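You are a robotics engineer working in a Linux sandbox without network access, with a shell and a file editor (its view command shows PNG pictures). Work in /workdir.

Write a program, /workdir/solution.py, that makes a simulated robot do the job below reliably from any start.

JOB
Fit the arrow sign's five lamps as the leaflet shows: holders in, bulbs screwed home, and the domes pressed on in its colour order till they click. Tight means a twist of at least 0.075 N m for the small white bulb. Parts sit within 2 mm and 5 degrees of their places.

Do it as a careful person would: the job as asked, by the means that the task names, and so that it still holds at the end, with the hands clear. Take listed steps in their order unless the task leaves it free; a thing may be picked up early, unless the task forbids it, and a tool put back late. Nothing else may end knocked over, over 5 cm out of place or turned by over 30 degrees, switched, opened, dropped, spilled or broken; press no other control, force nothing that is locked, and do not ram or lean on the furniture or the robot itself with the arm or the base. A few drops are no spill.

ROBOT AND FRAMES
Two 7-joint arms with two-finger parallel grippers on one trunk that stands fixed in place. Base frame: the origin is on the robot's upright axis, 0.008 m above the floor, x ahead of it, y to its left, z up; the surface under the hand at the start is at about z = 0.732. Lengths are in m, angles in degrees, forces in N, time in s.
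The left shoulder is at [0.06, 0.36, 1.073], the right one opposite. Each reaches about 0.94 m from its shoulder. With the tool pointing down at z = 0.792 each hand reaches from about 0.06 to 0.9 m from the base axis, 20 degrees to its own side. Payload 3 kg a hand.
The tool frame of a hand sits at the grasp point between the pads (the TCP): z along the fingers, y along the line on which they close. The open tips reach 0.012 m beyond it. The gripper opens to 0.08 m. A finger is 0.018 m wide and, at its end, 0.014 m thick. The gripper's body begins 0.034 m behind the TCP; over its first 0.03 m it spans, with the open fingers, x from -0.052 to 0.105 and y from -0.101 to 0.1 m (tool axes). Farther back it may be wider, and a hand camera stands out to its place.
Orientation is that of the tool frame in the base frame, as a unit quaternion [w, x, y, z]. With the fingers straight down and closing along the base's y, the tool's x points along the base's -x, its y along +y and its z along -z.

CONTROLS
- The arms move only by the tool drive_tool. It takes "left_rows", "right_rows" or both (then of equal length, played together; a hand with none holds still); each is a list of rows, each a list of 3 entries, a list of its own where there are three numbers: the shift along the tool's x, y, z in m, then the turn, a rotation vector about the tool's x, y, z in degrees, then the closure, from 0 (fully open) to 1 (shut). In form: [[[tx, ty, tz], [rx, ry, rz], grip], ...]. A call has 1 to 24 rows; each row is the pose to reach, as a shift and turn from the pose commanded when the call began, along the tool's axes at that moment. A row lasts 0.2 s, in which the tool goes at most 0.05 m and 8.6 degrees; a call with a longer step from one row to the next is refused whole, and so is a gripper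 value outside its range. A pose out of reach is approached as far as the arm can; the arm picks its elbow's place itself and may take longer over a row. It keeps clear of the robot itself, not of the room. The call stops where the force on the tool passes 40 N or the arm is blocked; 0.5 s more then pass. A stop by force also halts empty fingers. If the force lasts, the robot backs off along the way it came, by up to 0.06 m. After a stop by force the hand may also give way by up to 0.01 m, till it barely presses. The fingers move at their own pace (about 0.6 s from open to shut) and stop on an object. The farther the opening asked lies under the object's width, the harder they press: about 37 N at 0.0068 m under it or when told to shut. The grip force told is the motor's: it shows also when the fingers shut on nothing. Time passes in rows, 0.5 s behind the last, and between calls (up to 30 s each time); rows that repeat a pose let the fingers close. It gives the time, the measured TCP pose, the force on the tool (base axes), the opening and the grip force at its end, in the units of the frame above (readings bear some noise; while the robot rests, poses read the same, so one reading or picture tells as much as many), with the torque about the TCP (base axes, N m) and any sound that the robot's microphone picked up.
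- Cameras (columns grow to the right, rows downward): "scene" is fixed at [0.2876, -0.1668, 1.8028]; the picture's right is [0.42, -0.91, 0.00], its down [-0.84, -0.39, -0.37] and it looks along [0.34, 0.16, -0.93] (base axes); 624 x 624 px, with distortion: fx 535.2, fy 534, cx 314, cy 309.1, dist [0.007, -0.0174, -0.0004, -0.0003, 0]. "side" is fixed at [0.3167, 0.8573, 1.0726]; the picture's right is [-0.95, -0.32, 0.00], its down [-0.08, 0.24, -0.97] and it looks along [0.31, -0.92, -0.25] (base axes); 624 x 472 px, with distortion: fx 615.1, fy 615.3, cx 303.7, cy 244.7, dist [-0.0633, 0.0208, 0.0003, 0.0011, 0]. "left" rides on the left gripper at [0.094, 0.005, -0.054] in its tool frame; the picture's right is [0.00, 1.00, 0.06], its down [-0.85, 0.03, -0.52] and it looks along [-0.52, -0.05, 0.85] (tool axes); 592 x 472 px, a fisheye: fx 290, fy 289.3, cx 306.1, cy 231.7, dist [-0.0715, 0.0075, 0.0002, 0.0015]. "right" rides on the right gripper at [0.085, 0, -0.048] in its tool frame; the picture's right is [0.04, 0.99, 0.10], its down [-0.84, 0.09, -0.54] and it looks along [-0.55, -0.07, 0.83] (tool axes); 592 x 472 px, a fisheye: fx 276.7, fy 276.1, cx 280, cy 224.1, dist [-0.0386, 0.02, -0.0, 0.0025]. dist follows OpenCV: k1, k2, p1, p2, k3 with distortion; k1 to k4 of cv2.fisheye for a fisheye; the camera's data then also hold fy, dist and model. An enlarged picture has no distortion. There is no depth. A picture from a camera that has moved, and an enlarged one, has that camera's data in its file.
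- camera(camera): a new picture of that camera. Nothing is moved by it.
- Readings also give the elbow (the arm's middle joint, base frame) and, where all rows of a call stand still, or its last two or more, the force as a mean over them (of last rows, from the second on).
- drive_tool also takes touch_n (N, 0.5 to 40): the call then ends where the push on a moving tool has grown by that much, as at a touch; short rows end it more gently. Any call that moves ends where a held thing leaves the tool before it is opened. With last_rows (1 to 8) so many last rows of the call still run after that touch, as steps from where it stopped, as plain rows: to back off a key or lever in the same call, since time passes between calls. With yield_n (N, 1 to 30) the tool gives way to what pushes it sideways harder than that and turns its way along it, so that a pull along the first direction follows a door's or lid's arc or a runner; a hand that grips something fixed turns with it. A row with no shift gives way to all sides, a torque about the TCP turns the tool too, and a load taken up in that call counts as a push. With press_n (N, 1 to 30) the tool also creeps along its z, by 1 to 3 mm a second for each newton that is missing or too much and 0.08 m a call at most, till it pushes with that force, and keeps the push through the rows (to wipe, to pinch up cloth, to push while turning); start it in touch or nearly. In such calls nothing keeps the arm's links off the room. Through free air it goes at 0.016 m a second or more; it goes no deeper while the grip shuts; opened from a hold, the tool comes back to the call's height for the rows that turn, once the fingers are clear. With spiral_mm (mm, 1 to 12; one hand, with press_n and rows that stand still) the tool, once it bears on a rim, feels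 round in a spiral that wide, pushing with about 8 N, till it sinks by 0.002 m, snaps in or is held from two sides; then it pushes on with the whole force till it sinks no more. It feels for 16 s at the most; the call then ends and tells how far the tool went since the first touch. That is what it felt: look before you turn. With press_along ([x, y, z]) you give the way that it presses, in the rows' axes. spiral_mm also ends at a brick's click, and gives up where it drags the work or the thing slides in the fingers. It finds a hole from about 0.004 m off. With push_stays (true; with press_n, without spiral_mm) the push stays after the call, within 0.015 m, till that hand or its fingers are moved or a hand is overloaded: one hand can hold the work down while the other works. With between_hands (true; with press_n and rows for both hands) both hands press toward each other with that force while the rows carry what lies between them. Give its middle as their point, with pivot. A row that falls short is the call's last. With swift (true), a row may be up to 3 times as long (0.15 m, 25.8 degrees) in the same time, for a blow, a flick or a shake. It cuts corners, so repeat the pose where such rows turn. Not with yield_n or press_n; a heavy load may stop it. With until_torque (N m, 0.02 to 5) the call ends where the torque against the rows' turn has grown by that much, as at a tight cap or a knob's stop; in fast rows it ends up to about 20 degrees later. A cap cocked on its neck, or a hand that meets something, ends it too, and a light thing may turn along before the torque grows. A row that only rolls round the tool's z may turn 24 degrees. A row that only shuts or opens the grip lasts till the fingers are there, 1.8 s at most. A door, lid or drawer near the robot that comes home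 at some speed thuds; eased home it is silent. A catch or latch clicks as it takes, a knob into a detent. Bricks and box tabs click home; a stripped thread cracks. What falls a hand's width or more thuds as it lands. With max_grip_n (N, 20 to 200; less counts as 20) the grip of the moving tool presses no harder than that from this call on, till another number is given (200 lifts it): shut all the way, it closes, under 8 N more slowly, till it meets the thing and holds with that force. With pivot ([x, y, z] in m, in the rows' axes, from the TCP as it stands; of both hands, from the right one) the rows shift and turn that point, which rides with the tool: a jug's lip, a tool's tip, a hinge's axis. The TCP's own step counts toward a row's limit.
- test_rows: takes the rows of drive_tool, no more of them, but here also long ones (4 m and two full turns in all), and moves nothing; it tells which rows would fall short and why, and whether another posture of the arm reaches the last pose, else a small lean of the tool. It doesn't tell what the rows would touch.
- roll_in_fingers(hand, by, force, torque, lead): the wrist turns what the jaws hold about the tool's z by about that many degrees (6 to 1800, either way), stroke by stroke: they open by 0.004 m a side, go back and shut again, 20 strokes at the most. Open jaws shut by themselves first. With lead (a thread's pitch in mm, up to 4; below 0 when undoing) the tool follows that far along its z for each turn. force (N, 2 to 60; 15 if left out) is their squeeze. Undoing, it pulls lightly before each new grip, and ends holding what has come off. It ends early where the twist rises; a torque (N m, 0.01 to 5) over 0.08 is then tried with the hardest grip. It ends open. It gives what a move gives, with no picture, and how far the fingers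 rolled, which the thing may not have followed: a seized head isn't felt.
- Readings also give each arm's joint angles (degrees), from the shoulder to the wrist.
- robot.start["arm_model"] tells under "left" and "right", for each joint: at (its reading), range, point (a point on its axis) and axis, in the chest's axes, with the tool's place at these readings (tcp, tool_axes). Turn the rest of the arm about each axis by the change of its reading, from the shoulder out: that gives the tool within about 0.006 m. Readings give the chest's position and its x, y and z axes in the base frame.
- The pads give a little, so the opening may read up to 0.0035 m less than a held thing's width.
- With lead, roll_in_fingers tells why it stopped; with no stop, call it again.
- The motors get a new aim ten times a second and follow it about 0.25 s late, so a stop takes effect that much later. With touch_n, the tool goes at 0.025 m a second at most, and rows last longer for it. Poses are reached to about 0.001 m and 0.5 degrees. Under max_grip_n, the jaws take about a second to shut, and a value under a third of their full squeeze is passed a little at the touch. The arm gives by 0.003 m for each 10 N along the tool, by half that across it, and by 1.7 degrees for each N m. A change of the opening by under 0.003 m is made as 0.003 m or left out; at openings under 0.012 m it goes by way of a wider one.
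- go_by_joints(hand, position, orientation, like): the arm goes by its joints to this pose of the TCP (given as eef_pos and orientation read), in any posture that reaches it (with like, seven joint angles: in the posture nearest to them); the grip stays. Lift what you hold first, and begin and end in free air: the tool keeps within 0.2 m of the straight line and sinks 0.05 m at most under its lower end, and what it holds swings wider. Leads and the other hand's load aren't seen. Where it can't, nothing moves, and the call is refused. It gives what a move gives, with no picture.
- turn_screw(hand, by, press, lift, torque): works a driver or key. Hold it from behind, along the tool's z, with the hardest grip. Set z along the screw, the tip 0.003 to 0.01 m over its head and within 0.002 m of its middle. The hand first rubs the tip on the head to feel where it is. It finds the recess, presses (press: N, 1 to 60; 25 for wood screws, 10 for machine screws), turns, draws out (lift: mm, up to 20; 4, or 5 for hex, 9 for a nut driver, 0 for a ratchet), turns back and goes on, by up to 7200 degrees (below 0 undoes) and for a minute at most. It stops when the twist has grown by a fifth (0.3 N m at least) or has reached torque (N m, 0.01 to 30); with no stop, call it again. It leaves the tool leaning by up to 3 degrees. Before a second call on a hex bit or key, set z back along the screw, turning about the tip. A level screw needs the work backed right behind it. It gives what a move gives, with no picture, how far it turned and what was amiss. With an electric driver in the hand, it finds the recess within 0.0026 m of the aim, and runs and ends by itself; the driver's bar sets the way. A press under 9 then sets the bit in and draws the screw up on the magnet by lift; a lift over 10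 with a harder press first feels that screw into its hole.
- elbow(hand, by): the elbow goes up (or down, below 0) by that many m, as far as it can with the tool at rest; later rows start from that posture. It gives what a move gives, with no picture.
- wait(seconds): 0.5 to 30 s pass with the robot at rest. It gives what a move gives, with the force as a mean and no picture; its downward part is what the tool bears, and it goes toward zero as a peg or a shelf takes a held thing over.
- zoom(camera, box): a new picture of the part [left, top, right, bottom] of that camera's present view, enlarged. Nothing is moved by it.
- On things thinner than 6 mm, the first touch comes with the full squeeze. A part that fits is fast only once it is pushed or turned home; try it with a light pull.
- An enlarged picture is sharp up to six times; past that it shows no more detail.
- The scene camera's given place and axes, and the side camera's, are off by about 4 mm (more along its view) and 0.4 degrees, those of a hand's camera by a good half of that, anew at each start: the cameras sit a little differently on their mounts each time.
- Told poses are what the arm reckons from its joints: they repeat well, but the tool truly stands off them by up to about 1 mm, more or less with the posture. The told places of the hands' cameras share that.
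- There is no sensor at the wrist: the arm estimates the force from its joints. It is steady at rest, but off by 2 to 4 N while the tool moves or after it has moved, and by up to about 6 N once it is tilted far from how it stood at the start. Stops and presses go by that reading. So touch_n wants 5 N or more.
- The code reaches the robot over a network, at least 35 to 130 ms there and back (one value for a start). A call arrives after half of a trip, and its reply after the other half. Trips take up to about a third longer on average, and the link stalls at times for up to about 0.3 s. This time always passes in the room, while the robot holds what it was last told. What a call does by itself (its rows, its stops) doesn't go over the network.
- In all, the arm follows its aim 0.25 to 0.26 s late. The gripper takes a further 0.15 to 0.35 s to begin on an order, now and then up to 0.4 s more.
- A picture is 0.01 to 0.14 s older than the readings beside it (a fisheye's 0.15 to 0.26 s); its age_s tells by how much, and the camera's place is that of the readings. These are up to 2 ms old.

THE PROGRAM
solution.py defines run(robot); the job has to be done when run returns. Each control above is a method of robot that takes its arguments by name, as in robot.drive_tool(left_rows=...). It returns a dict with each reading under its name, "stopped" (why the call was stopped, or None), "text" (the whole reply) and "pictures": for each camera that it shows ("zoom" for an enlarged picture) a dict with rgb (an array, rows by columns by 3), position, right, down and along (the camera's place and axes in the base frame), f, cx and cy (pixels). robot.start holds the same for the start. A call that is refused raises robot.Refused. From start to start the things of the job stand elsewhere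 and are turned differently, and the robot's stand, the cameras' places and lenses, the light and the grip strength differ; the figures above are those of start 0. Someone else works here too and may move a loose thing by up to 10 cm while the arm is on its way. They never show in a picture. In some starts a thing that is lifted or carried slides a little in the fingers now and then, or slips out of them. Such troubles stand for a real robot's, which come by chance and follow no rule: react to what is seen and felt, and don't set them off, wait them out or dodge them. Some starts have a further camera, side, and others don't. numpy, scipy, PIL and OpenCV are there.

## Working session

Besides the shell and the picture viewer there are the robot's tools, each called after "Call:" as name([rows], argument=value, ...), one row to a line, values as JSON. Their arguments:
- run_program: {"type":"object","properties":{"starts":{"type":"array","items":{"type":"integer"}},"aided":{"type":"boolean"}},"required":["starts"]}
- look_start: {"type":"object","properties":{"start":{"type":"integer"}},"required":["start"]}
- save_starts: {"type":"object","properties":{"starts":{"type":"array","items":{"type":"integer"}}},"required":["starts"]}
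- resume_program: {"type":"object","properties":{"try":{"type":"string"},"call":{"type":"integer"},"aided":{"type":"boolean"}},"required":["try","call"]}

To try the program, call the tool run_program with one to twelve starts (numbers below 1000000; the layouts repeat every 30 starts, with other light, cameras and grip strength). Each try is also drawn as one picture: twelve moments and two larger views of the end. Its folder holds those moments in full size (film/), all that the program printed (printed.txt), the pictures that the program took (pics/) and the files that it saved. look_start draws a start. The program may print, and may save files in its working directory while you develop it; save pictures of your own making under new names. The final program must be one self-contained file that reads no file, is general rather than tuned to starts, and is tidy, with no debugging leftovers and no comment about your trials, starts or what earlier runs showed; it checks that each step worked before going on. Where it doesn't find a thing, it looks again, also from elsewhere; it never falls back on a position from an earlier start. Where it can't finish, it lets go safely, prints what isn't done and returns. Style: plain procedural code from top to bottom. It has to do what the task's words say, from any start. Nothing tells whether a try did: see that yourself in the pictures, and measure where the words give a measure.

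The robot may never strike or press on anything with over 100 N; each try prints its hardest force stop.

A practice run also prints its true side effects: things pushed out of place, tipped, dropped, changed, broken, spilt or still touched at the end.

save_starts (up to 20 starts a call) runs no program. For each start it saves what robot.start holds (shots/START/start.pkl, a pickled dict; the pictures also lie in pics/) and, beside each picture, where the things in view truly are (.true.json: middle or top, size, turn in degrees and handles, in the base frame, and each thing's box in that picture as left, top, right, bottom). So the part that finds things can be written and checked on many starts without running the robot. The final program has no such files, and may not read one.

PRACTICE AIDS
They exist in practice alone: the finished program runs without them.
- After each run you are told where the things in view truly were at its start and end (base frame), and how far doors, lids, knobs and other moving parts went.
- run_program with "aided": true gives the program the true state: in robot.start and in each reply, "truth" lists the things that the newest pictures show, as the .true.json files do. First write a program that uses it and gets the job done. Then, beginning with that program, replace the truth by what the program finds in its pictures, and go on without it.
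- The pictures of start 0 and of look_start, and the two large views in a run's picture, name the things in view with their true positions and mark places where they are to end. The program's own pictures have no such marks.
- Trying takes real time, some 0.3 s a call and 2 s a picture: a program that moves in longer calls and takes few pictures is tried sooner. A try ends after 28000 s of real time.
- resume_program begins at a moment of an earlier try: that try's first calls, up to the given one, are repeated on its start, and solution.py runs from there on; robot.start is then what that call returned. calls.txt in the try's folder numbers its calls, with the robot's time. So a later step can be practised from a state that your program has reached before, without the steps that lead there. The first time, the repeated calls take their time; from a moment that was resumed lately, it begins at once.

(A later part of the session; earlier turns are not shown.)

```bash
cd /workdir && md5sum solution.py bak/final_031.py && wc -l solution.py && ls -d runs/031_* && ls runs/031_start114 && cat runs/031_start114/printed.txt | head -60
```

```text
a1207c51fca429667319dd89eed9a11a  solution.py
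a1207c51fca429667319dd89eed9a11a  bak/final_031.py
1794 solution.py
runs/031_start114
runs/031_start115
runs/031_start116
runs/031_start117
runs/031_start118
runs/031_start119
runs/031_start3001
runs/031_start50006
runs/031_start71713
runs/031_start820022
calls.txt
film
film.png
pics
printed.txt
solution.py
Lamp 5: the left hand stopped: stopped in row 12 (left hand): the force on the tool changed by as much as was asked; the commanded pose now lies on the row's line, as far along as the tool got
All five lamps are fitted.
```

```bash
cd /workdir && for d in runs/031_*; do echo "== $d"; cat $d/printed.txt | head -30; done; grep -nE "open\(|pickle|imwrite|\.save\(|truth|np\.load" solution.py
```

```text
== runs/031_start114
Lamp 5: the left hand stopped: stopped in row 12 (left hand): the force on the tool changed by as much as was asked; the commanded pose now lies on the row's line, as far along as the tool got
All five lamps are fitted.
== runs/031_start115
Lamp 1: the black holder is not where it was
All five lamps are fitted.
== runs/031_start116
Lamp 5: the black holder is not where it was
All five lamps are fitted.
== runs/031_start117
All five lamps are fitted.
== runs/031_start118
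Lamp 1: the white bulb is not where it was
All five lamps are fitted.
== runs/031_start119
All five lamps are fitted.
== runs/031_start3001
All five lamps are fitted.
== runs/031_start50006
All five lamps are fitted.
== runs/031_start71713
All five lamps are fitted.
== runs/031_start820022
Lamp 1: the black holder is not where it was
All five lamps are fitted.
```

View /workdir/runs/031_start114/film.png

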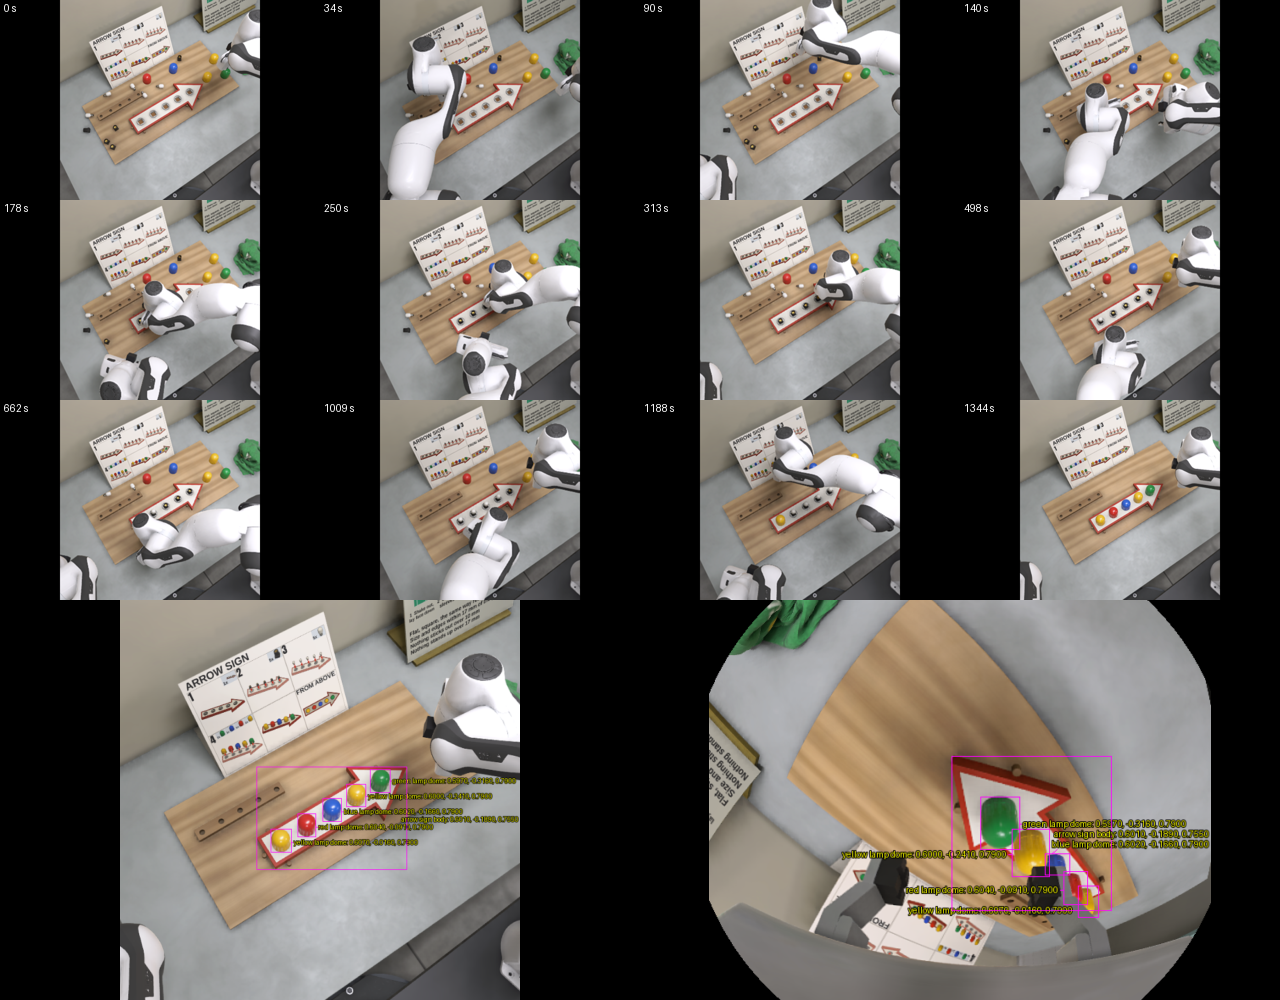

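View /workdir/runs/031_start71713/film.png

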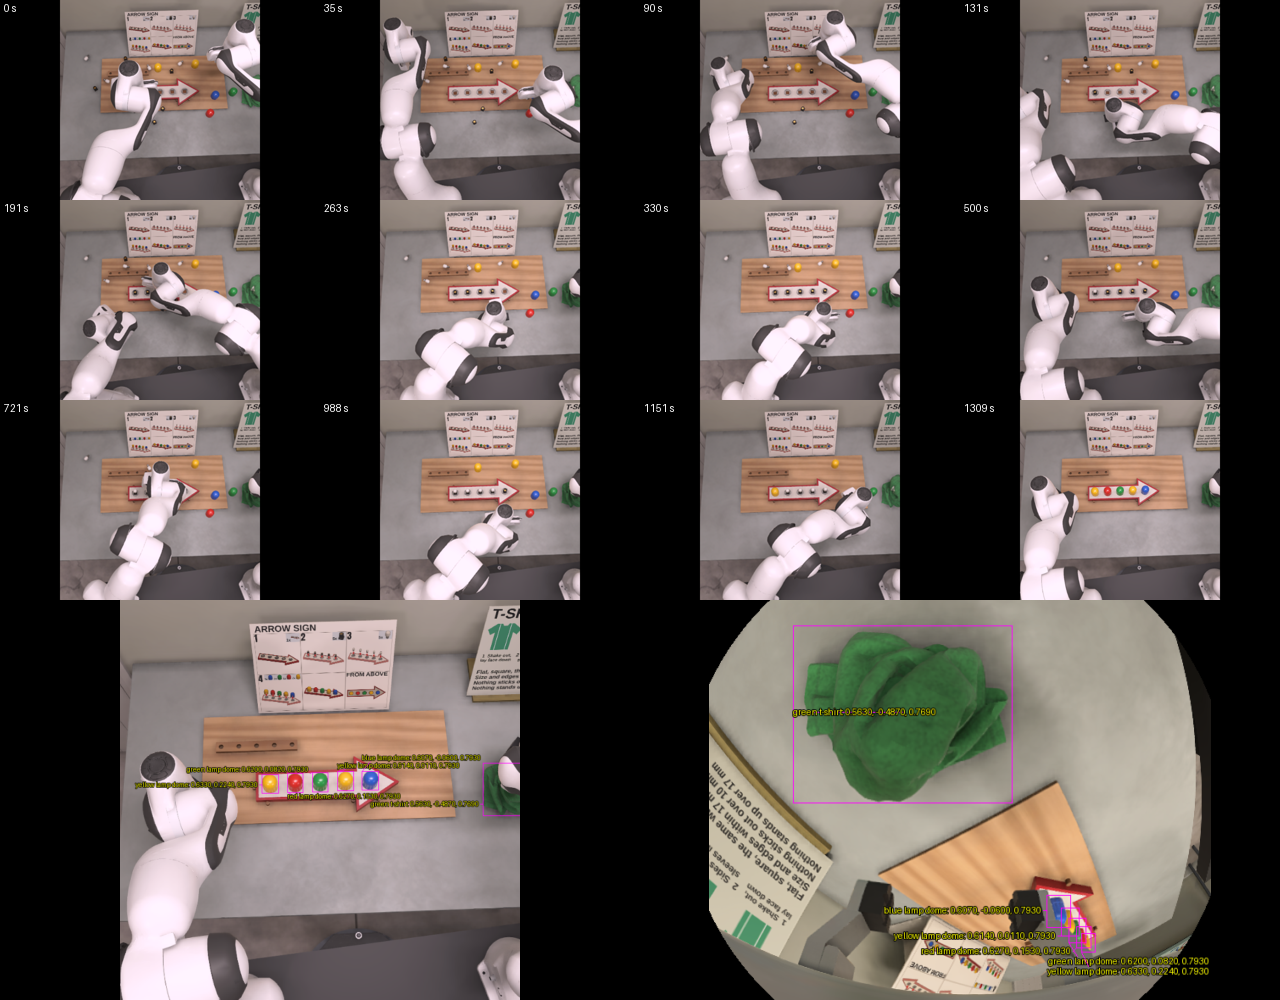

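```bash
cd /workdir && wc -l runs/031_start114/calls.txt && head -5 runs/031_start114/calls.txt | cut -c1-250 && grep -n -iE "row 12|stopped" runs/031_start114/calls.txt | cut -c1-260 | head -40; grep -n "hand stopped" solution.py; grep -n "touch_n" solution.py
```

```text
607 runs/031_start114/calls.txt
1 3.4 s drive_tool
2 5.8 s drive_tool
3 6.9 s wait
4 6.9 s zoom
5 8.7 s drive_tool
260:    """Play poses as rows. Returns why the hand stopped early, or None."""
293:        raise RuntimeError(f"the {hand} hand stopped: {stopped}")
270:        elif np.linalg.norm(steps[-1][:3, 3]) > 15 * MM and "touch_n" not in options:
1359:    go(hand, grip["pose"], step=5 * MM, touch_n=8)
1377:    move(push["hand"], push["end"], step=2 * MM, touch_n=8)
1416:    move(hand, pose, step=3 * MM, touch_n=6)
1460:    go(hand, pose, step=4 * MM, touch_n=8)
1616:             step=1.5 * MM, touch_n=6)
```

```bash
cd /workdir && sed -n 255,296p solution.py && sed -n 1335,1470p solution.py && ls runs/031_start114/pics | wc -l && ls runs/031_start114/pics | grep png | tr '\n' ' '
```

```text
        here = there
    return poses


def drive(hand, poses, **options):
    """Play poses as rows. Returns why the hand stopped early, or None."""
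    for first in range(0, len(poses), 21):
        steps = [inverse(rig["aim"][hand]) @ pose for pose in poses[first:first + 21]]
        rows = [[s[:3, 3].tolist(), turn_of(s).tolist(), rig["closure"][hand]] for s in steps]
        reply = call("drive_tool", **{hand + "_rows": rows}, **options)
        aim = rig["aim"][hand] @ steps[-1]
        stopped = reply["stopped"] or ("out of reach" if "out of reach" in reply["text"] else None)
        error = inverse(aim) @ measured(hand)
        if stopped or "press_n" in options or "yield_n" in options or np.linalg.norm(error[:3, 3]) > 8 * MM:
            aim = measured(hand)
        elif np.linalg.norm(steps[-1][:3, 3]) > 15 * MM and "touch_n" not in options:
            aim = aim @ shift(0.3 * error[:3, 3]) @ turn(0.3 * turn_of(error))
        rig["aim"][hand] = aim
        if stopped:
            return stopped
    return None


def move(hand, *goals, step=0.04, **options):
    """Go through the goals in straight lines and come to rest at the last."""
    poses = way(hand, goals, step)
    return drive(hand, poses + poses[-1:], **options)


def set_jaws(hand, width, force=20):
    rig["closure"][hand] = float(np.clip(1 - width / FULL_OPENING, 0, 1))
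    call("drive_tool", **{hand + "_rows": [[[0, 0, 0], [0, 0, 0], rig["closure"][hand]]]}, max_grip_n=force)


def go(hand, *goals, **options):
    """A move that has to arrive."""
    stopped = move(hand, *goals, **options)
    if stopped:
        raise RuntimeError(f"the {hand} hand stopped: {stopped}")


def at_least(pose, height):

def come_down(grip):
    """Bring the jaws down to a part, looking at it twice on the way. Returns the grip as it then is."""
    hand, part, views = grip["hand"], grip["part"], []
    stand_aside(OTHER[hand], grip["pose"][1, 3])
    for height, radius in ((0.115, 0.125), (0.06, 0.06)):
        travel(hand, shift(Z * height) @ grip["pose"])
        views.append(look(hand, middle_of(part), radius))
        if len(views) == 1:
            refresh(views[0], but=part)
        found = found_again(part, views)
        if not found:
            bench["failed"].append(grip["pose"])
            forget(part)
            raise RuntimeError(f"the {part['colour']} {part['kind']} is not where it was")
        part.update(found)
        choose = choose_push if grip["use"] == "push" else choose_grip
        grip = choose(part, [hand], grip["fitters"], bench["parts"])
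        if not grip:
            raise RuntimeError(f"no room for the {hand} hand at the {part['kind']}")
    bench["failed"].append(grip["pose"])
    forget(part)
    travel(hand, lifted(grip["pose"], 0.05))
    set_jaws(hand, grip["opening"])
    go(hand, grip["pose"], step=5 * MM, touch_n=8)
    return grip


def lifted(pose, distance):
    """The tool's pose, raised in the plane of its pads."""
    return shift(distance * unit(Z - pose[:3, 1] * pose[2, 1])) @ pose


def pick_up(grip):
    hand, clear = grip["hand"], lifted(grip["pose"], 0.03)
    close_on(hand, grip["part"], grip["width"])
    go(hand, clear, aloft(clear), step=0.02)
    in_hand(hand)
    bench["failed"].pop()


def push_clear(push):
    move(push["hand"], push["end"], step=2 * MM, touch_n=8)
    go(push["hand"], lifted(rig["aim"][push["hand"]], 0.03), step=5 * MM)


def free_spot():
    """A place on the table before the jig that both hands reach, clear of the other parts and of earlier mishaps."""
    spots = apply(bench["jig"], [[x, y, 0] for x in np.arange(-0.4, 0.41, 0.02) for y in (-0.18, -0.23)])
    costs = np.linalg.norm(spots[:, :2] - [0.45, 0], axis=1)
    for part in bench["parts"]:
        costs += 10 * np.maximum(0.14 - np.linalg.norm((spots - middle_of(part))[:, :2], axis=1), 0)
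    for pose in bench["failed"]:
        costs += 0.02 * (np.linalg.norm((spots - pose[:3, 3])[:, :2], axis=1) < 0.04)
    return np.r_[spots[costs.argmin(), :2], bench["table"]]


def resting_pose(hand):
    """The tool's pose that has its part on a free spot, as level as there is room for, and handy for either hand."""
    part, spot, options = in_hand(hand), free_spot(), []
    hanging, ground = dict(part, pose=tool_pose(spot, 0) @ part["grip"]), relief(spot, bench["parts"])
    tilt = turn_of(levelled(hanging) @ inverse(hanging["pose"]))
    for share, yaw in product((1, 0.5, 0), ALL_ROUND):
        pose = shift(spot) @ turn(Z * yaw) @ turn(share * tilt) @ shift(-middle_of(hanging)) @ hanging["pose"]
        tool = settled(part["kind"], pose, ground) @ inverse(part["grip"])
        wrists = [wrist_cost(hand, tool)]
        if abs(pose[2, 2]) < 0.5:
            wrists += [wrist_cost(taker, tool_pose(spot, bearing(pose[:3, 2]))) for taker in HANDS]
        room = height_over(ground, body_of(hand, tool)).min() > 8 * MM and wrist_clears(hand, tool, bench["parts"])
        if room and reaches(hand, tool):
            options.append(dict(pose=tool, cost=max(wrists) - 10 * share))
    if not options:
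        raise RuntimeError(f"no room to put the {part['kind']} down")
    return cheapest(options)["pose"]


def set_down(hand):
    pose = resting_pose(hand)
    stand_aside(OTHER[hand], pose[1, 3])
    bench["failed"].append(pose)
    travel(hand, shift(Z * 0.03) @ pose)
    move(hand, pose, step=3 * MM, touch_n=6)
    bench["failed"].pop()
    bench["parts"].append(in_hand(hand))
    let_go(hand)
    go(hand, lifted(pose, 0.04), aloft(lifted(pose, 0.04)), step=0.02)


def refit_held(hand, views, ground):
    """See how the part now sits in the fingers: it may have slid along the pads or swung between them."""
    part, tool = in_hand(hand), measured(hand)
    across, pivot = tool[:3, 1], apply(tool, 3 * MM * Z)
    offsets = np.concatenate([grid(9 * MM, 25) @ tool[:3, [0, 2, 1]].T + side * MM * across for side in (-0.8, 0, 0.8)])
    matches = [best_match([dict(part, pose=about(pivot, across * angle) @ part["pose"])], offsets, views, ground)
               for angle in range(-44, 45, 4)]
    starts = [part] + leading(matches, 6)
    fits = [fit(start, views, ground, IN_FINGERS, tool[:3, :3], (2.5, 2, 1.5, 1, 0.7, 0.5)) for start in starts]
    scores = [support(fitted, views, ground) or 0 for fitted in fits]
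    if max(scores) < 0.4:
        raise RuntimeError(f"the {part['kind']} is not seen in the {hand} hand")
    part["grip"] = inverse(tool) @ fits[np.argmax(scores) if max(scores) > scores[0] + 0.03 else 0]["pose"]
    return in_hand(hand)


def meeting_pose(hand, angle):
    """A hand's pose for passing a part over, with this angle between the two hands."""
    return tool_pose([0.46, 0, bench["table"] + 0.07 + angle * MM], -90 * SIDE[hand], -X * SIDE[hand] * angle / 2)


def head_pose(part, near):
    """The pose of the tool that holds a part by its head and is turned least from a given one."""
    pose = turn(swing(near[:3, 2], -part["pose"][:3, 2])) @ near
    pose[:3, 3] = apply(part["pose"], Z * HEAD[part["kind"]] * bench["size"])
    return pose


def head_width(part):
    return GRIPS[part["kind"], "upright"][0][2] * MM * bench["size"]


def reach_for_head(hand, part, slant=0.0):
    """Slide the open jaws over a part's head, along its axis or leaning toward the camera's side by a slant."""
    pose = head_pose(part, rig["aim"][hand]) @ turn(-Y * slant)
    set_jaws(hand, head_width(part) + 0.014)
    go(hand, pose @ shift(-Z * 0.04))
    go(hand, pose, step=4 * MM, touch_n=8)


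def hand_over(giver):
    """The giver holds a part out by its foot, and the other hand takes it by its head."""
    taker, part = OTHER[giver], in_hand(giver)
    angle = max(angle_between(Z, -part["grip"][:3, 2]), LEAST_MEETING_ANGLE)
    rise(taker)
    stand_aside(taker, 0)
    travel(giver, meeting_pose(giver, angle))
    set_jaws(taker, head_width(part) + 0.03)
286
000_left.png 000_right.png 000_scene.png 000_side.png 005_zoom.png 008_zoom.png 013_zoom.png 017_zoom.png 019_zoom.png 022_zoom.png 024_zoom.png 029_zoom.png 032_zoom.png 034_zoom.png 036_zoom.png 039_zoom.png 041_zoom.png 044_zoom.png 046_zoom.png 048_zoom.png 051_zoom.png 055_zoom.png 057_zoom.png 060_zoom.png 071_zoom.png 072_zoom.png 083_zoom.png 084_zoom.png 089_zoom.png 091_zoom.png 101_zoom.png 102_zoom.png 111_zoom.png 112_zoom.png 117_zoom.png 119_zoom.png 130_zoom.png 131_zoom.png 139_zoom.png 140_zoom.png 143_zoom.png 145_zoom.png 155_zoom.png 156_zoom.png 165_zoom.png 166_zoom.png 169_zoom.png 171_zoom.png 184_zoom.png 185_zoom.png 198_zoom.png 199_zoom.png 206_zoom.png 207_zoom.png 210_zoom.png 212_zoom.png 225_zoom.png 226_zoom.png 239_zoom.png 240_zoom.png 242_zoom.png 243_zoom.png 253_zoom.png 254_zoom.png 257_zoom.png 259_zoom.png 274_zoom.png 278_zoom.png 291_zoom.png 294_zoom.png 303_zoom.png 304_zoom.png 317_zoom.png 318_zoom.png 328_zoom.png 329_zoom.png 334_zoom.png 336_zoom.png 350_zoom.png 352_zoom.png 362_zoom.png 363_zoom.png 375_zoom.png 376_zoom.png 386_zoom.png 387_zoom.png 391_zoom.png 393_zoom.png 408_zoom.png 410_zoom.png 421_zoom.png 423_zoom.png 435_zoom.png 436_zoom.png 448_zoom.png 449_zoom.png 459_zoom.png 460_zoom.png 464_zoom.png 466_zoom.png 473_zoom.png 476_zoom.png 478_zoom.png 491_zoom.png 493_zoom.png 502_zoom.png 503_zoom.png 516_zoom.png 517_zoom.png 527_zoom.png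 528_zoom.png 531_zoom.png 533_zoom.png 542_zoom.png 543_zoom.png 545_zoom.png 546_zoom.png 554_zoom.png 555_zoom.png 558_zoom.png 560_zoom.png 570_zoom.png 571_zoom.png 579_zoom.png 580_zoom.png 583_zoom.png 585_zoom.png 594_zoom.png 595_zoom.png 604_zoom.png 605_zoom.png 608_zoom.png 610_zoom.png 619_zoom.png 620_zoom.png 628_zoom.png 629_zoom.png 632_zoom.png 634_zoom.png 644_zoom.png 645_zoom.png 653_zoom.png 654_zoom.png 
```

```bash
cd /workdir && awk '{printf "%s:%s:%s ", $1,$2,substr($4,1,4)}' runs/031_start114/calls.txt | fold -w 4000; echo; sed -n 1700,1794p solution.py
```

```text
1:3.4:driv 2:5.8:driv 3:6.9:wait 4:6.9:zoom 5:8.7:driv 6:9.8:wait 7:9.9:zoom 8:11.5:driv 9:14.7:driv 10:15.8:wait 11:15.8:zoom 12:17.2:driv 13:18.3:wait 14:18.3:zoom 15:20.7:driv 16:20.8:zoom 17:22.8:driv 18:22.9:zoom 19:24.6:driv 20:24.7:zoom 21:25.7:driv 22:28.9:go_b 23:32.5:driv 24:32.5:zoom 25:34.3:driv 26:34.4:zoom 27:36.4:driv 28:36.4:zoom 29:38.4:driv 30:38.5:zoom 31:40.5:driv 32:40.5:zoom 33:42.3:driv 34:42.4:zoom 35:46.0:driv 36:46.0:zoom 37:47.8:driv 38:47.9:zoom 39:49.9:driv 40:50.0:zoom 41:83.1:driv 42:83.2:zoom 43:86.9:driv 44:90.1:driv 45:90.2:zoom 46:93.3:driv 47:93.4:zoom 48:95.8:driv 49:95.9:zoom 50:97.4:driv 51:99.9:driv 52:102.9:driv 53:103.9:driv 54:105.8:driv 55:108.2:driv 56:112.3:driv 57:114.5:driv 58:114.6:zoom 59:114.7:zoom 60:116.5:driv 61:119.5:driv 62:133.1:driv 63:134.9:driv 64:136.9:driv 65:138.7:driv 66:140.3:driv 67:140.3:zoom 68:140.4:zoom 69:141.7:driv 70:145.8:driv 71:149.1:driv 72:149.2:zoom 73:151.6:driv 74:151.7:zoom 75:153.2:driv 76:155.8:driv 77:158.7:driv 78:159.9:driv 79:161.9:driv 80:165.2:driv 81:168.6:driv 82:168.7:zoom 83:168.8:zoom 84:170.7:driv 85:173.5:driv 86:176.1:driv 87:177.9:driv 88:179.5:driv 89:181.3:driv 90:182.7:driv 91:182.8:zoom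 92:182.8:zoom 93:186.5:driv 94:187.4:driv 95:190.6:driv 96:190.7:zoom 97:193.1:driv 98:193.2:zoom 99:194.6:driv 100:195.4:driv 101:198.1:driv 102:199.3:driv 103:201.3:driv 104:206.1:driv 105:207.0:driv 106:210.8:driv 107:210.8:zoom 108:210.9:zoom 109:212.9:driv 110:216.9:driv 111:218.6:driv 112:220.3:driv 113:222.1:driv 114:224.1:driv 115:224.2:zoom 116:224.2:zoom 117:225.5:driv 118:228.1:driv 119:228.1:zoom 120:230.6:driv 121:230.6:zoom 122:232.1:driv 123:232.9:driv 124:235.9:driv 125:237.0:driv 126:239.0:driv 127:241.7:driv 128:245.1:driv 129:248.1:driv 130:248.1:zoom 131:248.2:zoom 132:250.4:driv 133:253.2:driv 134:256.3:driv 135:258.1:driv 136:259.7:driv 137:261.5:driv 138:262.5:driv 139:262.5:zoom 140:262.6:zoom 141:267.4:driv 142:267.5:zoom 143:270.0:driv 144:270.0:zoom 145:271.5:driv 146:272.3:driv 147:275.2:driv 148:276.4:driv 149:278.6:driv 150:279.6:driv 151:281.5:driv 152:286.3:driv 153:288.5:driv 154:289.6:driv 155:293.4:driv 156:293.5:zoom 157:293.5:zoom 158:295.8:driv 159:296.8:driv 160:299.5:driv 161:300.8:driv 162:302.0:driv 163:304.2:driv 164:307.3:driv 165:312.1:driv 166:313.5:driv 167:317.2:driv 168:317.3:zoom 169:317.4:zoom 170:319.4:driv 171:323.5:driv 172:325.2:driv 173:326.9:driv 174:328.6:driv 175:329.8:driv 176:329.9:zoom 177:330.0:zoom 178:335.9:driv 179:335.9:zoom 180:338.4:driv 181:338.5:zoom 182:339.8:driv 183:341.0:driv 184:343.9:driv 185:345.3:driv 186:347.5:driv 187:348.4:driv 188:350.4:driv 189:355.3:driv 190:356.9:driv 191:358.0:driv 192:361.9:driv 193:362.0:zoom 194:362.1:zoom 195:364.1:driv 196:365.1:driv 197:367.9:driv 198:369.4:driv 199:370.6:driv 200:372.8:driv 201:373.8:driv 202:377.2:go_b 203:378.2:driv 204:383.0:driv 205:385.1:driv 206:385.2:zoom 207:385.3:zoom 208:386.9:driv 209:386.9:zoom 210:387.0:zoom 211:389.0:driv 212:392.1:driv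 213:393.7:driv 214:394.7:driv 215:395.7:driv 216:445.8:roll 217:447.6:driv 218:448.5:driv 219:448.6:zoom 220:448.7:zoom 221:451.0:driv 222:453.1:driv 223:453.2:zoom 224:455.9:driv 225:455.9:zoom 226:457.7:driv 227:458.4:driv 228:461.2:driv 229:462.6:driv 230:464.6:driv 231:466.7:driv 232:471.5:driv 233:472.2:driv 234:475.2:driv 235:476.4:driv 236:478.4:driv 237:482.8:driv 238:487.2:driv 239:487.2:zoom 240:488.6:driv 241:493.4:driv 242:495.5:driv 243:495.6:zoom 244:497.5:driv 245:498.5:driv 246:501.5:driv 247:502.8:driv 248:505.0:driv 249:509.2:driv 250:512.0:driv 251:513.0:driv 252:515.1:driv 253:521.0:driv 254:522.6:driv 255:522.6:zoom 256:525.1:driv 257:525.2:zoom 258:526.8:driv 259:527.8:driv 260:530.7:driv 261:532.1:driv 262:534.3:driv 263:538.6:driv 264:540.0:driv 265:543.9:driv 266:544.0:zoom 267:544.1:zoom 268:545.9:driv 269:546.9:driv 270:549.7:driv 271:551.0:driv 272:552.0:driv 273:554.4:driv 274:555.3:driv 275:558.8:go_b 276:559.8:driv 277:564.6:driv 278:567.1:d
riv 279:567.2:zoom 280:567.3:zoom 281:569.3:driv 282:572.5:driv 283:574.1:driv 284:575.3:driv 285:576.2:driv 286:626.2:roll 287:628.0:driv 288:629.1:driv 289:629.2:zoom 290:629.3:zoom 291:632.8:driv 292:633.8:driv 293:638.5:driv 294:640.5:driv 295:640.6:zoom 296:643.2:driv 297:643.3:zoom 298:645.2:driv 299:645.9:driv 300:648.7:driv 301:650.1:driv 302:652.2:driv 303:657.0:driv 304:661.8:driv 305:664.8:driv 306:666.0:driv 307:668.3:driv 308:672.2:driv 309:675.4:driv 310:675.5:zoom 311:678.0:driv 312:678.1:zoom 313:679.9:driv 314:681.1:driv 315:684.1:driv 316:685.5:driv 317:687.6:driv 318:692.0:driv 319:693.2:driv 320:697.1:driv 321:697.2:zoom 322:697.2:zoom 323:699.3:driv 324:700.2:driv 325:703.2:driv 326:704.6:driv 327:705.8:driv 328:707.9:driv 329:708.9:driv 330:712.6:go_b 331:713.6:driv 332:718.4:driv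 333:721.4:driv 334:721.4:zoom 335:721.5:zoom 336:723.5:driv 337:726.8:driv 338:728.1:driv 339:729.3:driv 340:730.3:driv 341:779.5:roll 342:781.3:driv 343:782.2:driv 344:782.3:zoom 345:782.4:zoom 346:786.0:driv 347:787.0:driv 348:789.1:driv 349:789.2:zoom 350:792.1:driv 351:792.2:zoom 352:794.0:driv 353:797.8:driv 354:799.0:driv 355:801.9:driv 356:803.5:driv 357:805.5:driv 358:810.3:driv 359:811.0:driv 360:813.8:driv 361:814.8:driv 362:816.8:driv 363:820.3:driv 364:823.5:driv 365:823.6:zoom 366:826.3:driv 367:826.4:zoom 368:828.1:driv 369:829.3:driv 370:832.2:driv 371:833.8:driv 372:836.0:driv 373:839.2:driv 374:842.2:driv 375:843.4:driv 376:845.7:driv 377:847.7:driv 378:847.8:zoom 379:850.3:driv 380:850.4:zoom 381:852.0:driv 382:853.0:driv 383:856.0:driv 384:857.3:driv 385:859.5:driv 386:860.5:driv 387:862.8:go_b 388:867.1:driv 389:868.3:driv 390:872.1:driv 391:872.1:zoom 392:872.2:zoom 393:874.0:driv 394:875.0:driv 395:877.8:driv 396:879.3:driv 397:880.5:driv 398:882.7:driv 399:883.6:driv 400:887.3:go_b 401:888.3:driv 402:893.1:driv 403:896.4:driv 404:896.5:zoom 405:896.6:zoom 406:898.6:driv 407:901.7:driv 408:904.4:driv 409:905.6:driv 410:906.5:driv 411:956.8:roll 412:958.5:driv 413:959.5:driv 414:959.6:zoom 415:959.8:zoom 416:961.4:driv 417:963.3:driv 418:966.5:driv 419:966.5:zoom 420:969.2:driv 421:969.3:zoom 422:971.1:driv 423:972.1:driv 424:975.2:driv 425:978.6:driv 426:980.5:driv 427:983.9:driv 428:984.0:zoom 429:990.0:driv 430:991.6:driv 431:991.6:zoom 432:994.3:driv 433:994.4:zoom 434:996.3:driv 435:997.4:driv 436:1000.4:driv 437:1001.8:driv 438:1003.9:driv 439:1008.8:driv 440:1011.3:driv 441:1014.3:driv 442:1015.5:driv 443:1017.8:driv 444:1021.5:driv 445:1021.5:zoom 446:1024.1:driv 447:1024.1:zoom 448:1025.9:driv 449:1027.7:driv 450:1030.4:driv 451:1032.0:driv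 452:1034.2:driv 453:1038.7:driv 454:1040.3:driv 455:1044.2:driv 456:1044.3:zoom 457:1044.4:zoom 458:1046.2:driv 459:1047.2:driv 460:1050.2:driv 461:1051.7:driv 462:1052.9:driv 463:1054.9:driv 464:1055.8:driv 465:1058.5:go_b 466:1059.5:driv 467:1064.3:driv 468:1068.1:driv 469:1068.1:zoom 470:1068.2:zoom 471:1070.2:driv 472:1073.2:driv 473:1076.0:driv 474:1077.6:driv 475:1078.5:driv 476:1127.2:roll 477:1129.0:driv 478:1129.9:driv 479:1130.0:zoom 480:1130.1:zoom 481:1131.3:driv 482:1133.1:driv 483:1133.2:zoom 484:1135.6:driv 485:1135.7:zoom 486:1137.2:driv 487:1138.3:driv 488:1141.3:driv 489:1142.9:driv 490:1144.8:driv 491:1148.4:driv 492:1151.5:driv 493:1153.7:driv 494:1153.8:zoom 495:1153.9:zoom 496:1155.4:driv 497:1155.4:zoom 498:1155.5:zoom 499:1157.4:driv 500:1162.2:driv 501:1166.2:driv 502:1168.3:driv 503:1169.9:driv 504:1171.7:driv 505:1172.7:driv 506:1172.7:zoom 507:1172.8:zoom 508:1174.0:driv 509:1176.3:driv 510:1176.4:zoom 511:1178.8:driv 512:1178.8:zoom 513:1180.3:driv 514:1181.1:driv 515:1183.9:driv 516:1185.5:driv 517:1187.5:driv 518:1189.4:driv 519:1191.6:driv 520:1194.0:driv 521:1194.0:zoom 522:1194.1:zoom 523:1196.0:driv 524:1200.8:driv 525:1205.0:driv 526:1207.2:driv 527:1209.0:driv 528:1210.7:driv 529:1211.7:driv 530:1211.8:zoom 531:1211.8:zoom 532:1213.0:driv 533:1215.6:driv 534:1215.7:zoom 535:1218.1:driv 536:1218.1:zoom 537:1219.7:driv 538:1220.
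4:driv 539:1223.2:driv 540:1225.0:driv 541:1226.9:driv 542:1229.2:driv 543:1231.4:driv 544:1234.2:driv 545:1234.3:zoom 546:1234.3:zoom 547:1236.3:driv 548:1241.0:driv 549:1244.9:driv 550:1247.1:driv 551:1249.1:driv 552:1250.8:driv 553:1251.8:driv 554:1251.9:zoom 555:1252.0:zoom 556:1253.2:driv 557:1256.1:driv 558:1256.2:zoom 559:1258.6:driv 560:1258.6:zoom 561:1260.1:driv 562:1260.8:driv 563:1263.6:driv 564:1265.3:driv 565:1267.2:driv 566:1270.0:driv 567:1272.8:driv 568:1275.7:driv 569:1275.8:zoom 570:1275.9:zoom 571:1277.8:driv 572:1282.6:driv 573:1286.7:driv 574:1288.9:driv 575:1290.9:driv 576:1292.7:driv 577:1293.7:driv 578:1293.7:zoom 579:1293.8:zoom 580:1295.0:driv 581:1297.5:driv 582:1297.6:zoom 583:1300.0:driv 584:1300.1:zoom 585:1301.5:driv 586:1302.3:driv 587:1305.1:driv 588:1306.8:driv 589:1308.7:driv 590:1311.6:driv 591:1313.9:driv 592:1317.3:driv 593:1317.3:zoom 594:1317.4:zoom 595:1319.3:driv 596:1324.1:driv 597:1328.5:driv 598:1330.6:driv 599:1332.2:driv 600:1334.0:driv 601:1335.0:driv 602:1335.0:zoom 603:1335.1:zoom 604:1337.0:driv 605:1339.0:driv 606:1340.8:driv 607:1344.3:driv 
    reach_for_head(hand, dict(seen, pose=levelled(seen)))
    if part["kind"] == "bulb":
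        twist(hand, -360)
        let_go(hand)
        go(hand, tool_pose(head_pose(seen, rig["aim"][hand])[:3, 3], WORKING_YAW * SIDE[hand]))
    set_jaws(hand, 0, SQUEEZE[part["kind"]])


# ---------------------------------------------------------------- the job

def take(colour, seat):
    """Get a part of the colour by its head into a hand that reaches the seat. Returns that hand."""
    for _ in range(8):
        look_for_lost()
        grip = next_grip(colour, fitters_of(seat))
        if not grip:
            bench["searches"] += 1
            if bench["searches"] > 6:
                raise LookupError(f"no {colour} {KINDS[colour]} is found where a hand can take it")
            look_everywhere(bench["searches"])
            continue
        grip = come_down(grip)
        if grip["use"] == "push":
            push_clear(grip)
            continue
        pick_up(grip)
        if grip["use"] != "carry":
            return grip["hand"] if grip["use"] == "head" else hand_over(grip["hand"])
        set_down(grip["hand"])
    raise RuntimeError(f"no good grip on a {colour} {KINDS[colour]}")


def recover():
    """After a mishap: lift both hands clear, note what has slipped out, and put down what is still held."""
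    for hand in sorted(HANDS, key=lambda name: rig["held"][name] is not None):
        here = rig["aim"][hand] = measured(hand)
        if rig["held"][hand] and opening(hand) < 6 * MM:
            rig["held"][hand] = None
            bench["lost"].append(here[:3, 3])
        if not rig["held"][hand] and rig["closure"][hand] == 1:
            let_go(hand)
        if here[2, 3] < bench["table"] + 0.27:
            back = here @ shift(-Z * 0.04)
            move(hand, back, aloft(back), step=0.01)
    for hand in HANDS:
        if rig["held"][hand]:
            set_down(hand)


def fit_part(colour, seat):
    """Fit one part. After a mishap, go on from wherever the part then is."""
    fasten = {"holder": press_holder, "bulb": screw_bulb, "dome": press_dome}[KINDS[colour]]
    for attempt in range(12):
        try:
            if attempt:
                recover()
                look_for_lost()
                look_on_sign()
            part = part_in_seat(colour, seat)
            if part:
                take_again(part)
            else:
                part = put_in(take(colour, seat), seat)
            fasten(part["hand"], part)
            check_seated(part)
            return
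        except (RuntimeError, rig["robot"].Refused) as mishap:
            print(f"Lamp {seat + 1}: {mishap}")
    raise LookupError(f"the {KINDS[colour]} of lamp {seat + 1} could not be fitted")


def withdraw():
    """Put down anything that is still held and take both hands clear."""
    try:
        recover()
        for hand in sorted(HANDS, key=lambda name: -SIDE[name] * rig["aim"][name][1, 3]):
            stand_aside(hand, 0)
    except (RuntimeError, rig["robot"].Refused) as mishap:
        print("While withdrawing:", mishap)


def run(robot):
    set_up(robot)
    to_do = [f"{kind} {seat + 1}" for kind in SHAPES for seat in range(5)]
    try:
        survey()
        bench["needed"] = ["black"] * 5 + ["white"] * 5 + read_leaflet()
        for step, colour in enumerate(bench["needed"]):
            fit_part(colour, step % 5)
            to_do.pop(0)
    except (LookupError, RuntimeError, robot.Refused) as reason:
        bench["doubts"].append(f"{reason}; still to fit: {', '.join(to_do)}")
    if "table" in bench:
        withdraw()
    print("Not done: " + "; ".join(bench["doubts"]) if bench["doubts"] else "All five lamps are fitted.")
```

```bash
cd /workdir && python3 -c "
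from PIL import Image, ImageDraw
import json
ns=['464','466','473','476','478']
W=Image.new('RGB',(1500,1000))
for i,n in enumerate(ns):
    im=Image.open(f'runs/031_start114/pics/{n}_zoom.png').convert('RGB'); im.thumbnail((500,500))
    ImageDraw.Draw(im).text((5,5),n,fill=(255,0,255))
    W.paste(im,((i%3)*500,(i//3)*500))
    print(n, open(f'runs/031_start114/pics/{n}_zoom.json').read()[:400].replace('\n',' '))
W.save('/tmp/stop114.png')
"; cmp solution.py runs/031_start114/solution.py && echo same
```

```text
464 {"position": [0.818, 0.137, 0.8912], "right": [0.97, 0.1882, 0.1543], "down": [-0.0146, -0.5878, 0.8089], "along": [0.2429, -0.7868, -0.5673], "f": 363.3, "cx": 353.7, "cy": 433.5, "age_s": 0.236}
466 {"position": [0.8195, 0.1367, 0.8373], "right": [0.9719, 0.1788, 0.1537], "down": [-0.0197, -0.5878, 0.8088], "along": [0.2349, -0.789, -0.5676], "f": 614.3, "cx": 370.5, "cy": 382.9, "age_s": 0.248}
473 {"position": [0.7026, 0.0868, 1.0025], "right": [0.1365, 0.9894, 0.0496], "down": [0.8089, -0.1403, 0.5709], "along": [0.5718, -0.0379, -0.8195], "f": 530.0, "cx": 361.3, "cy": 370.3, "age_s": 0.251}
476 {"position": [0.8981, 0.0438, 0.9484], "right": [-0.0205, -0.9982, 0.0567], "down": [-0.9668, 0.0343, 0.2531], "along": [-0.2546, -0.0496, -0.9658], "f": 491.9, "cx": 334.3, "cy": 270.6, "age_s": 0.234}
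478 {"position": [0.898, 0.0449, 0.893], "right": [-0.0025, -0.9984, 0.0557], "down": [-0.9664, 0.0168, 0.2564], "along": [-0.2569, -0.0532, -0.9649], "f": 756.5, "cx": 359.2, "cy": 182.2, "age_s": 0.246}
same
```

View /tmp/stop114.png

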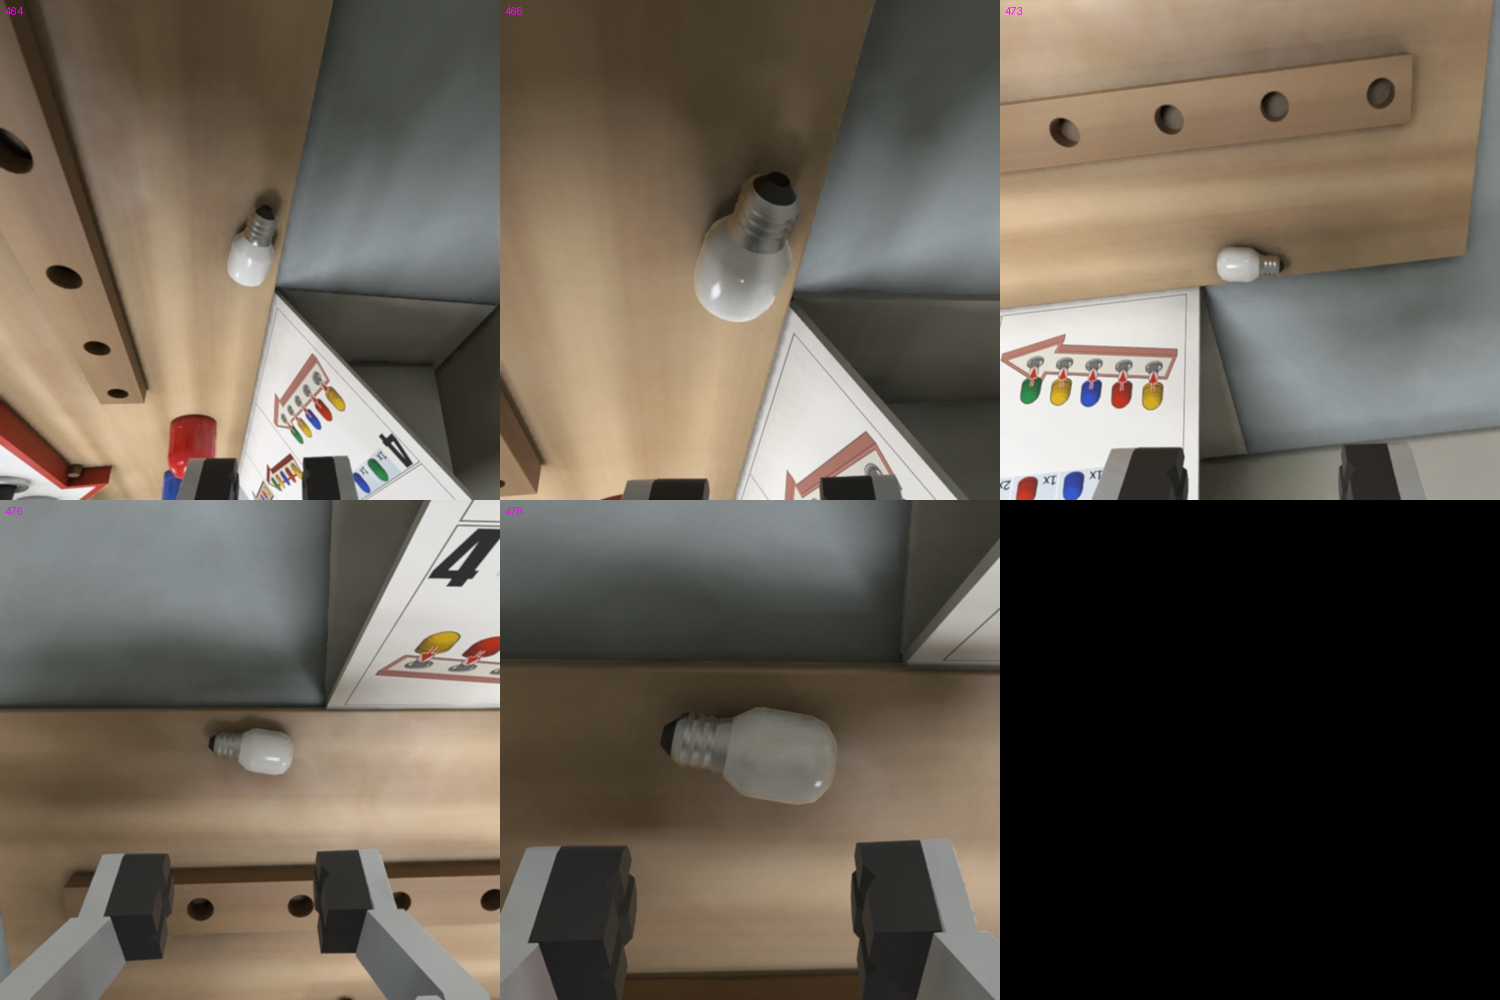

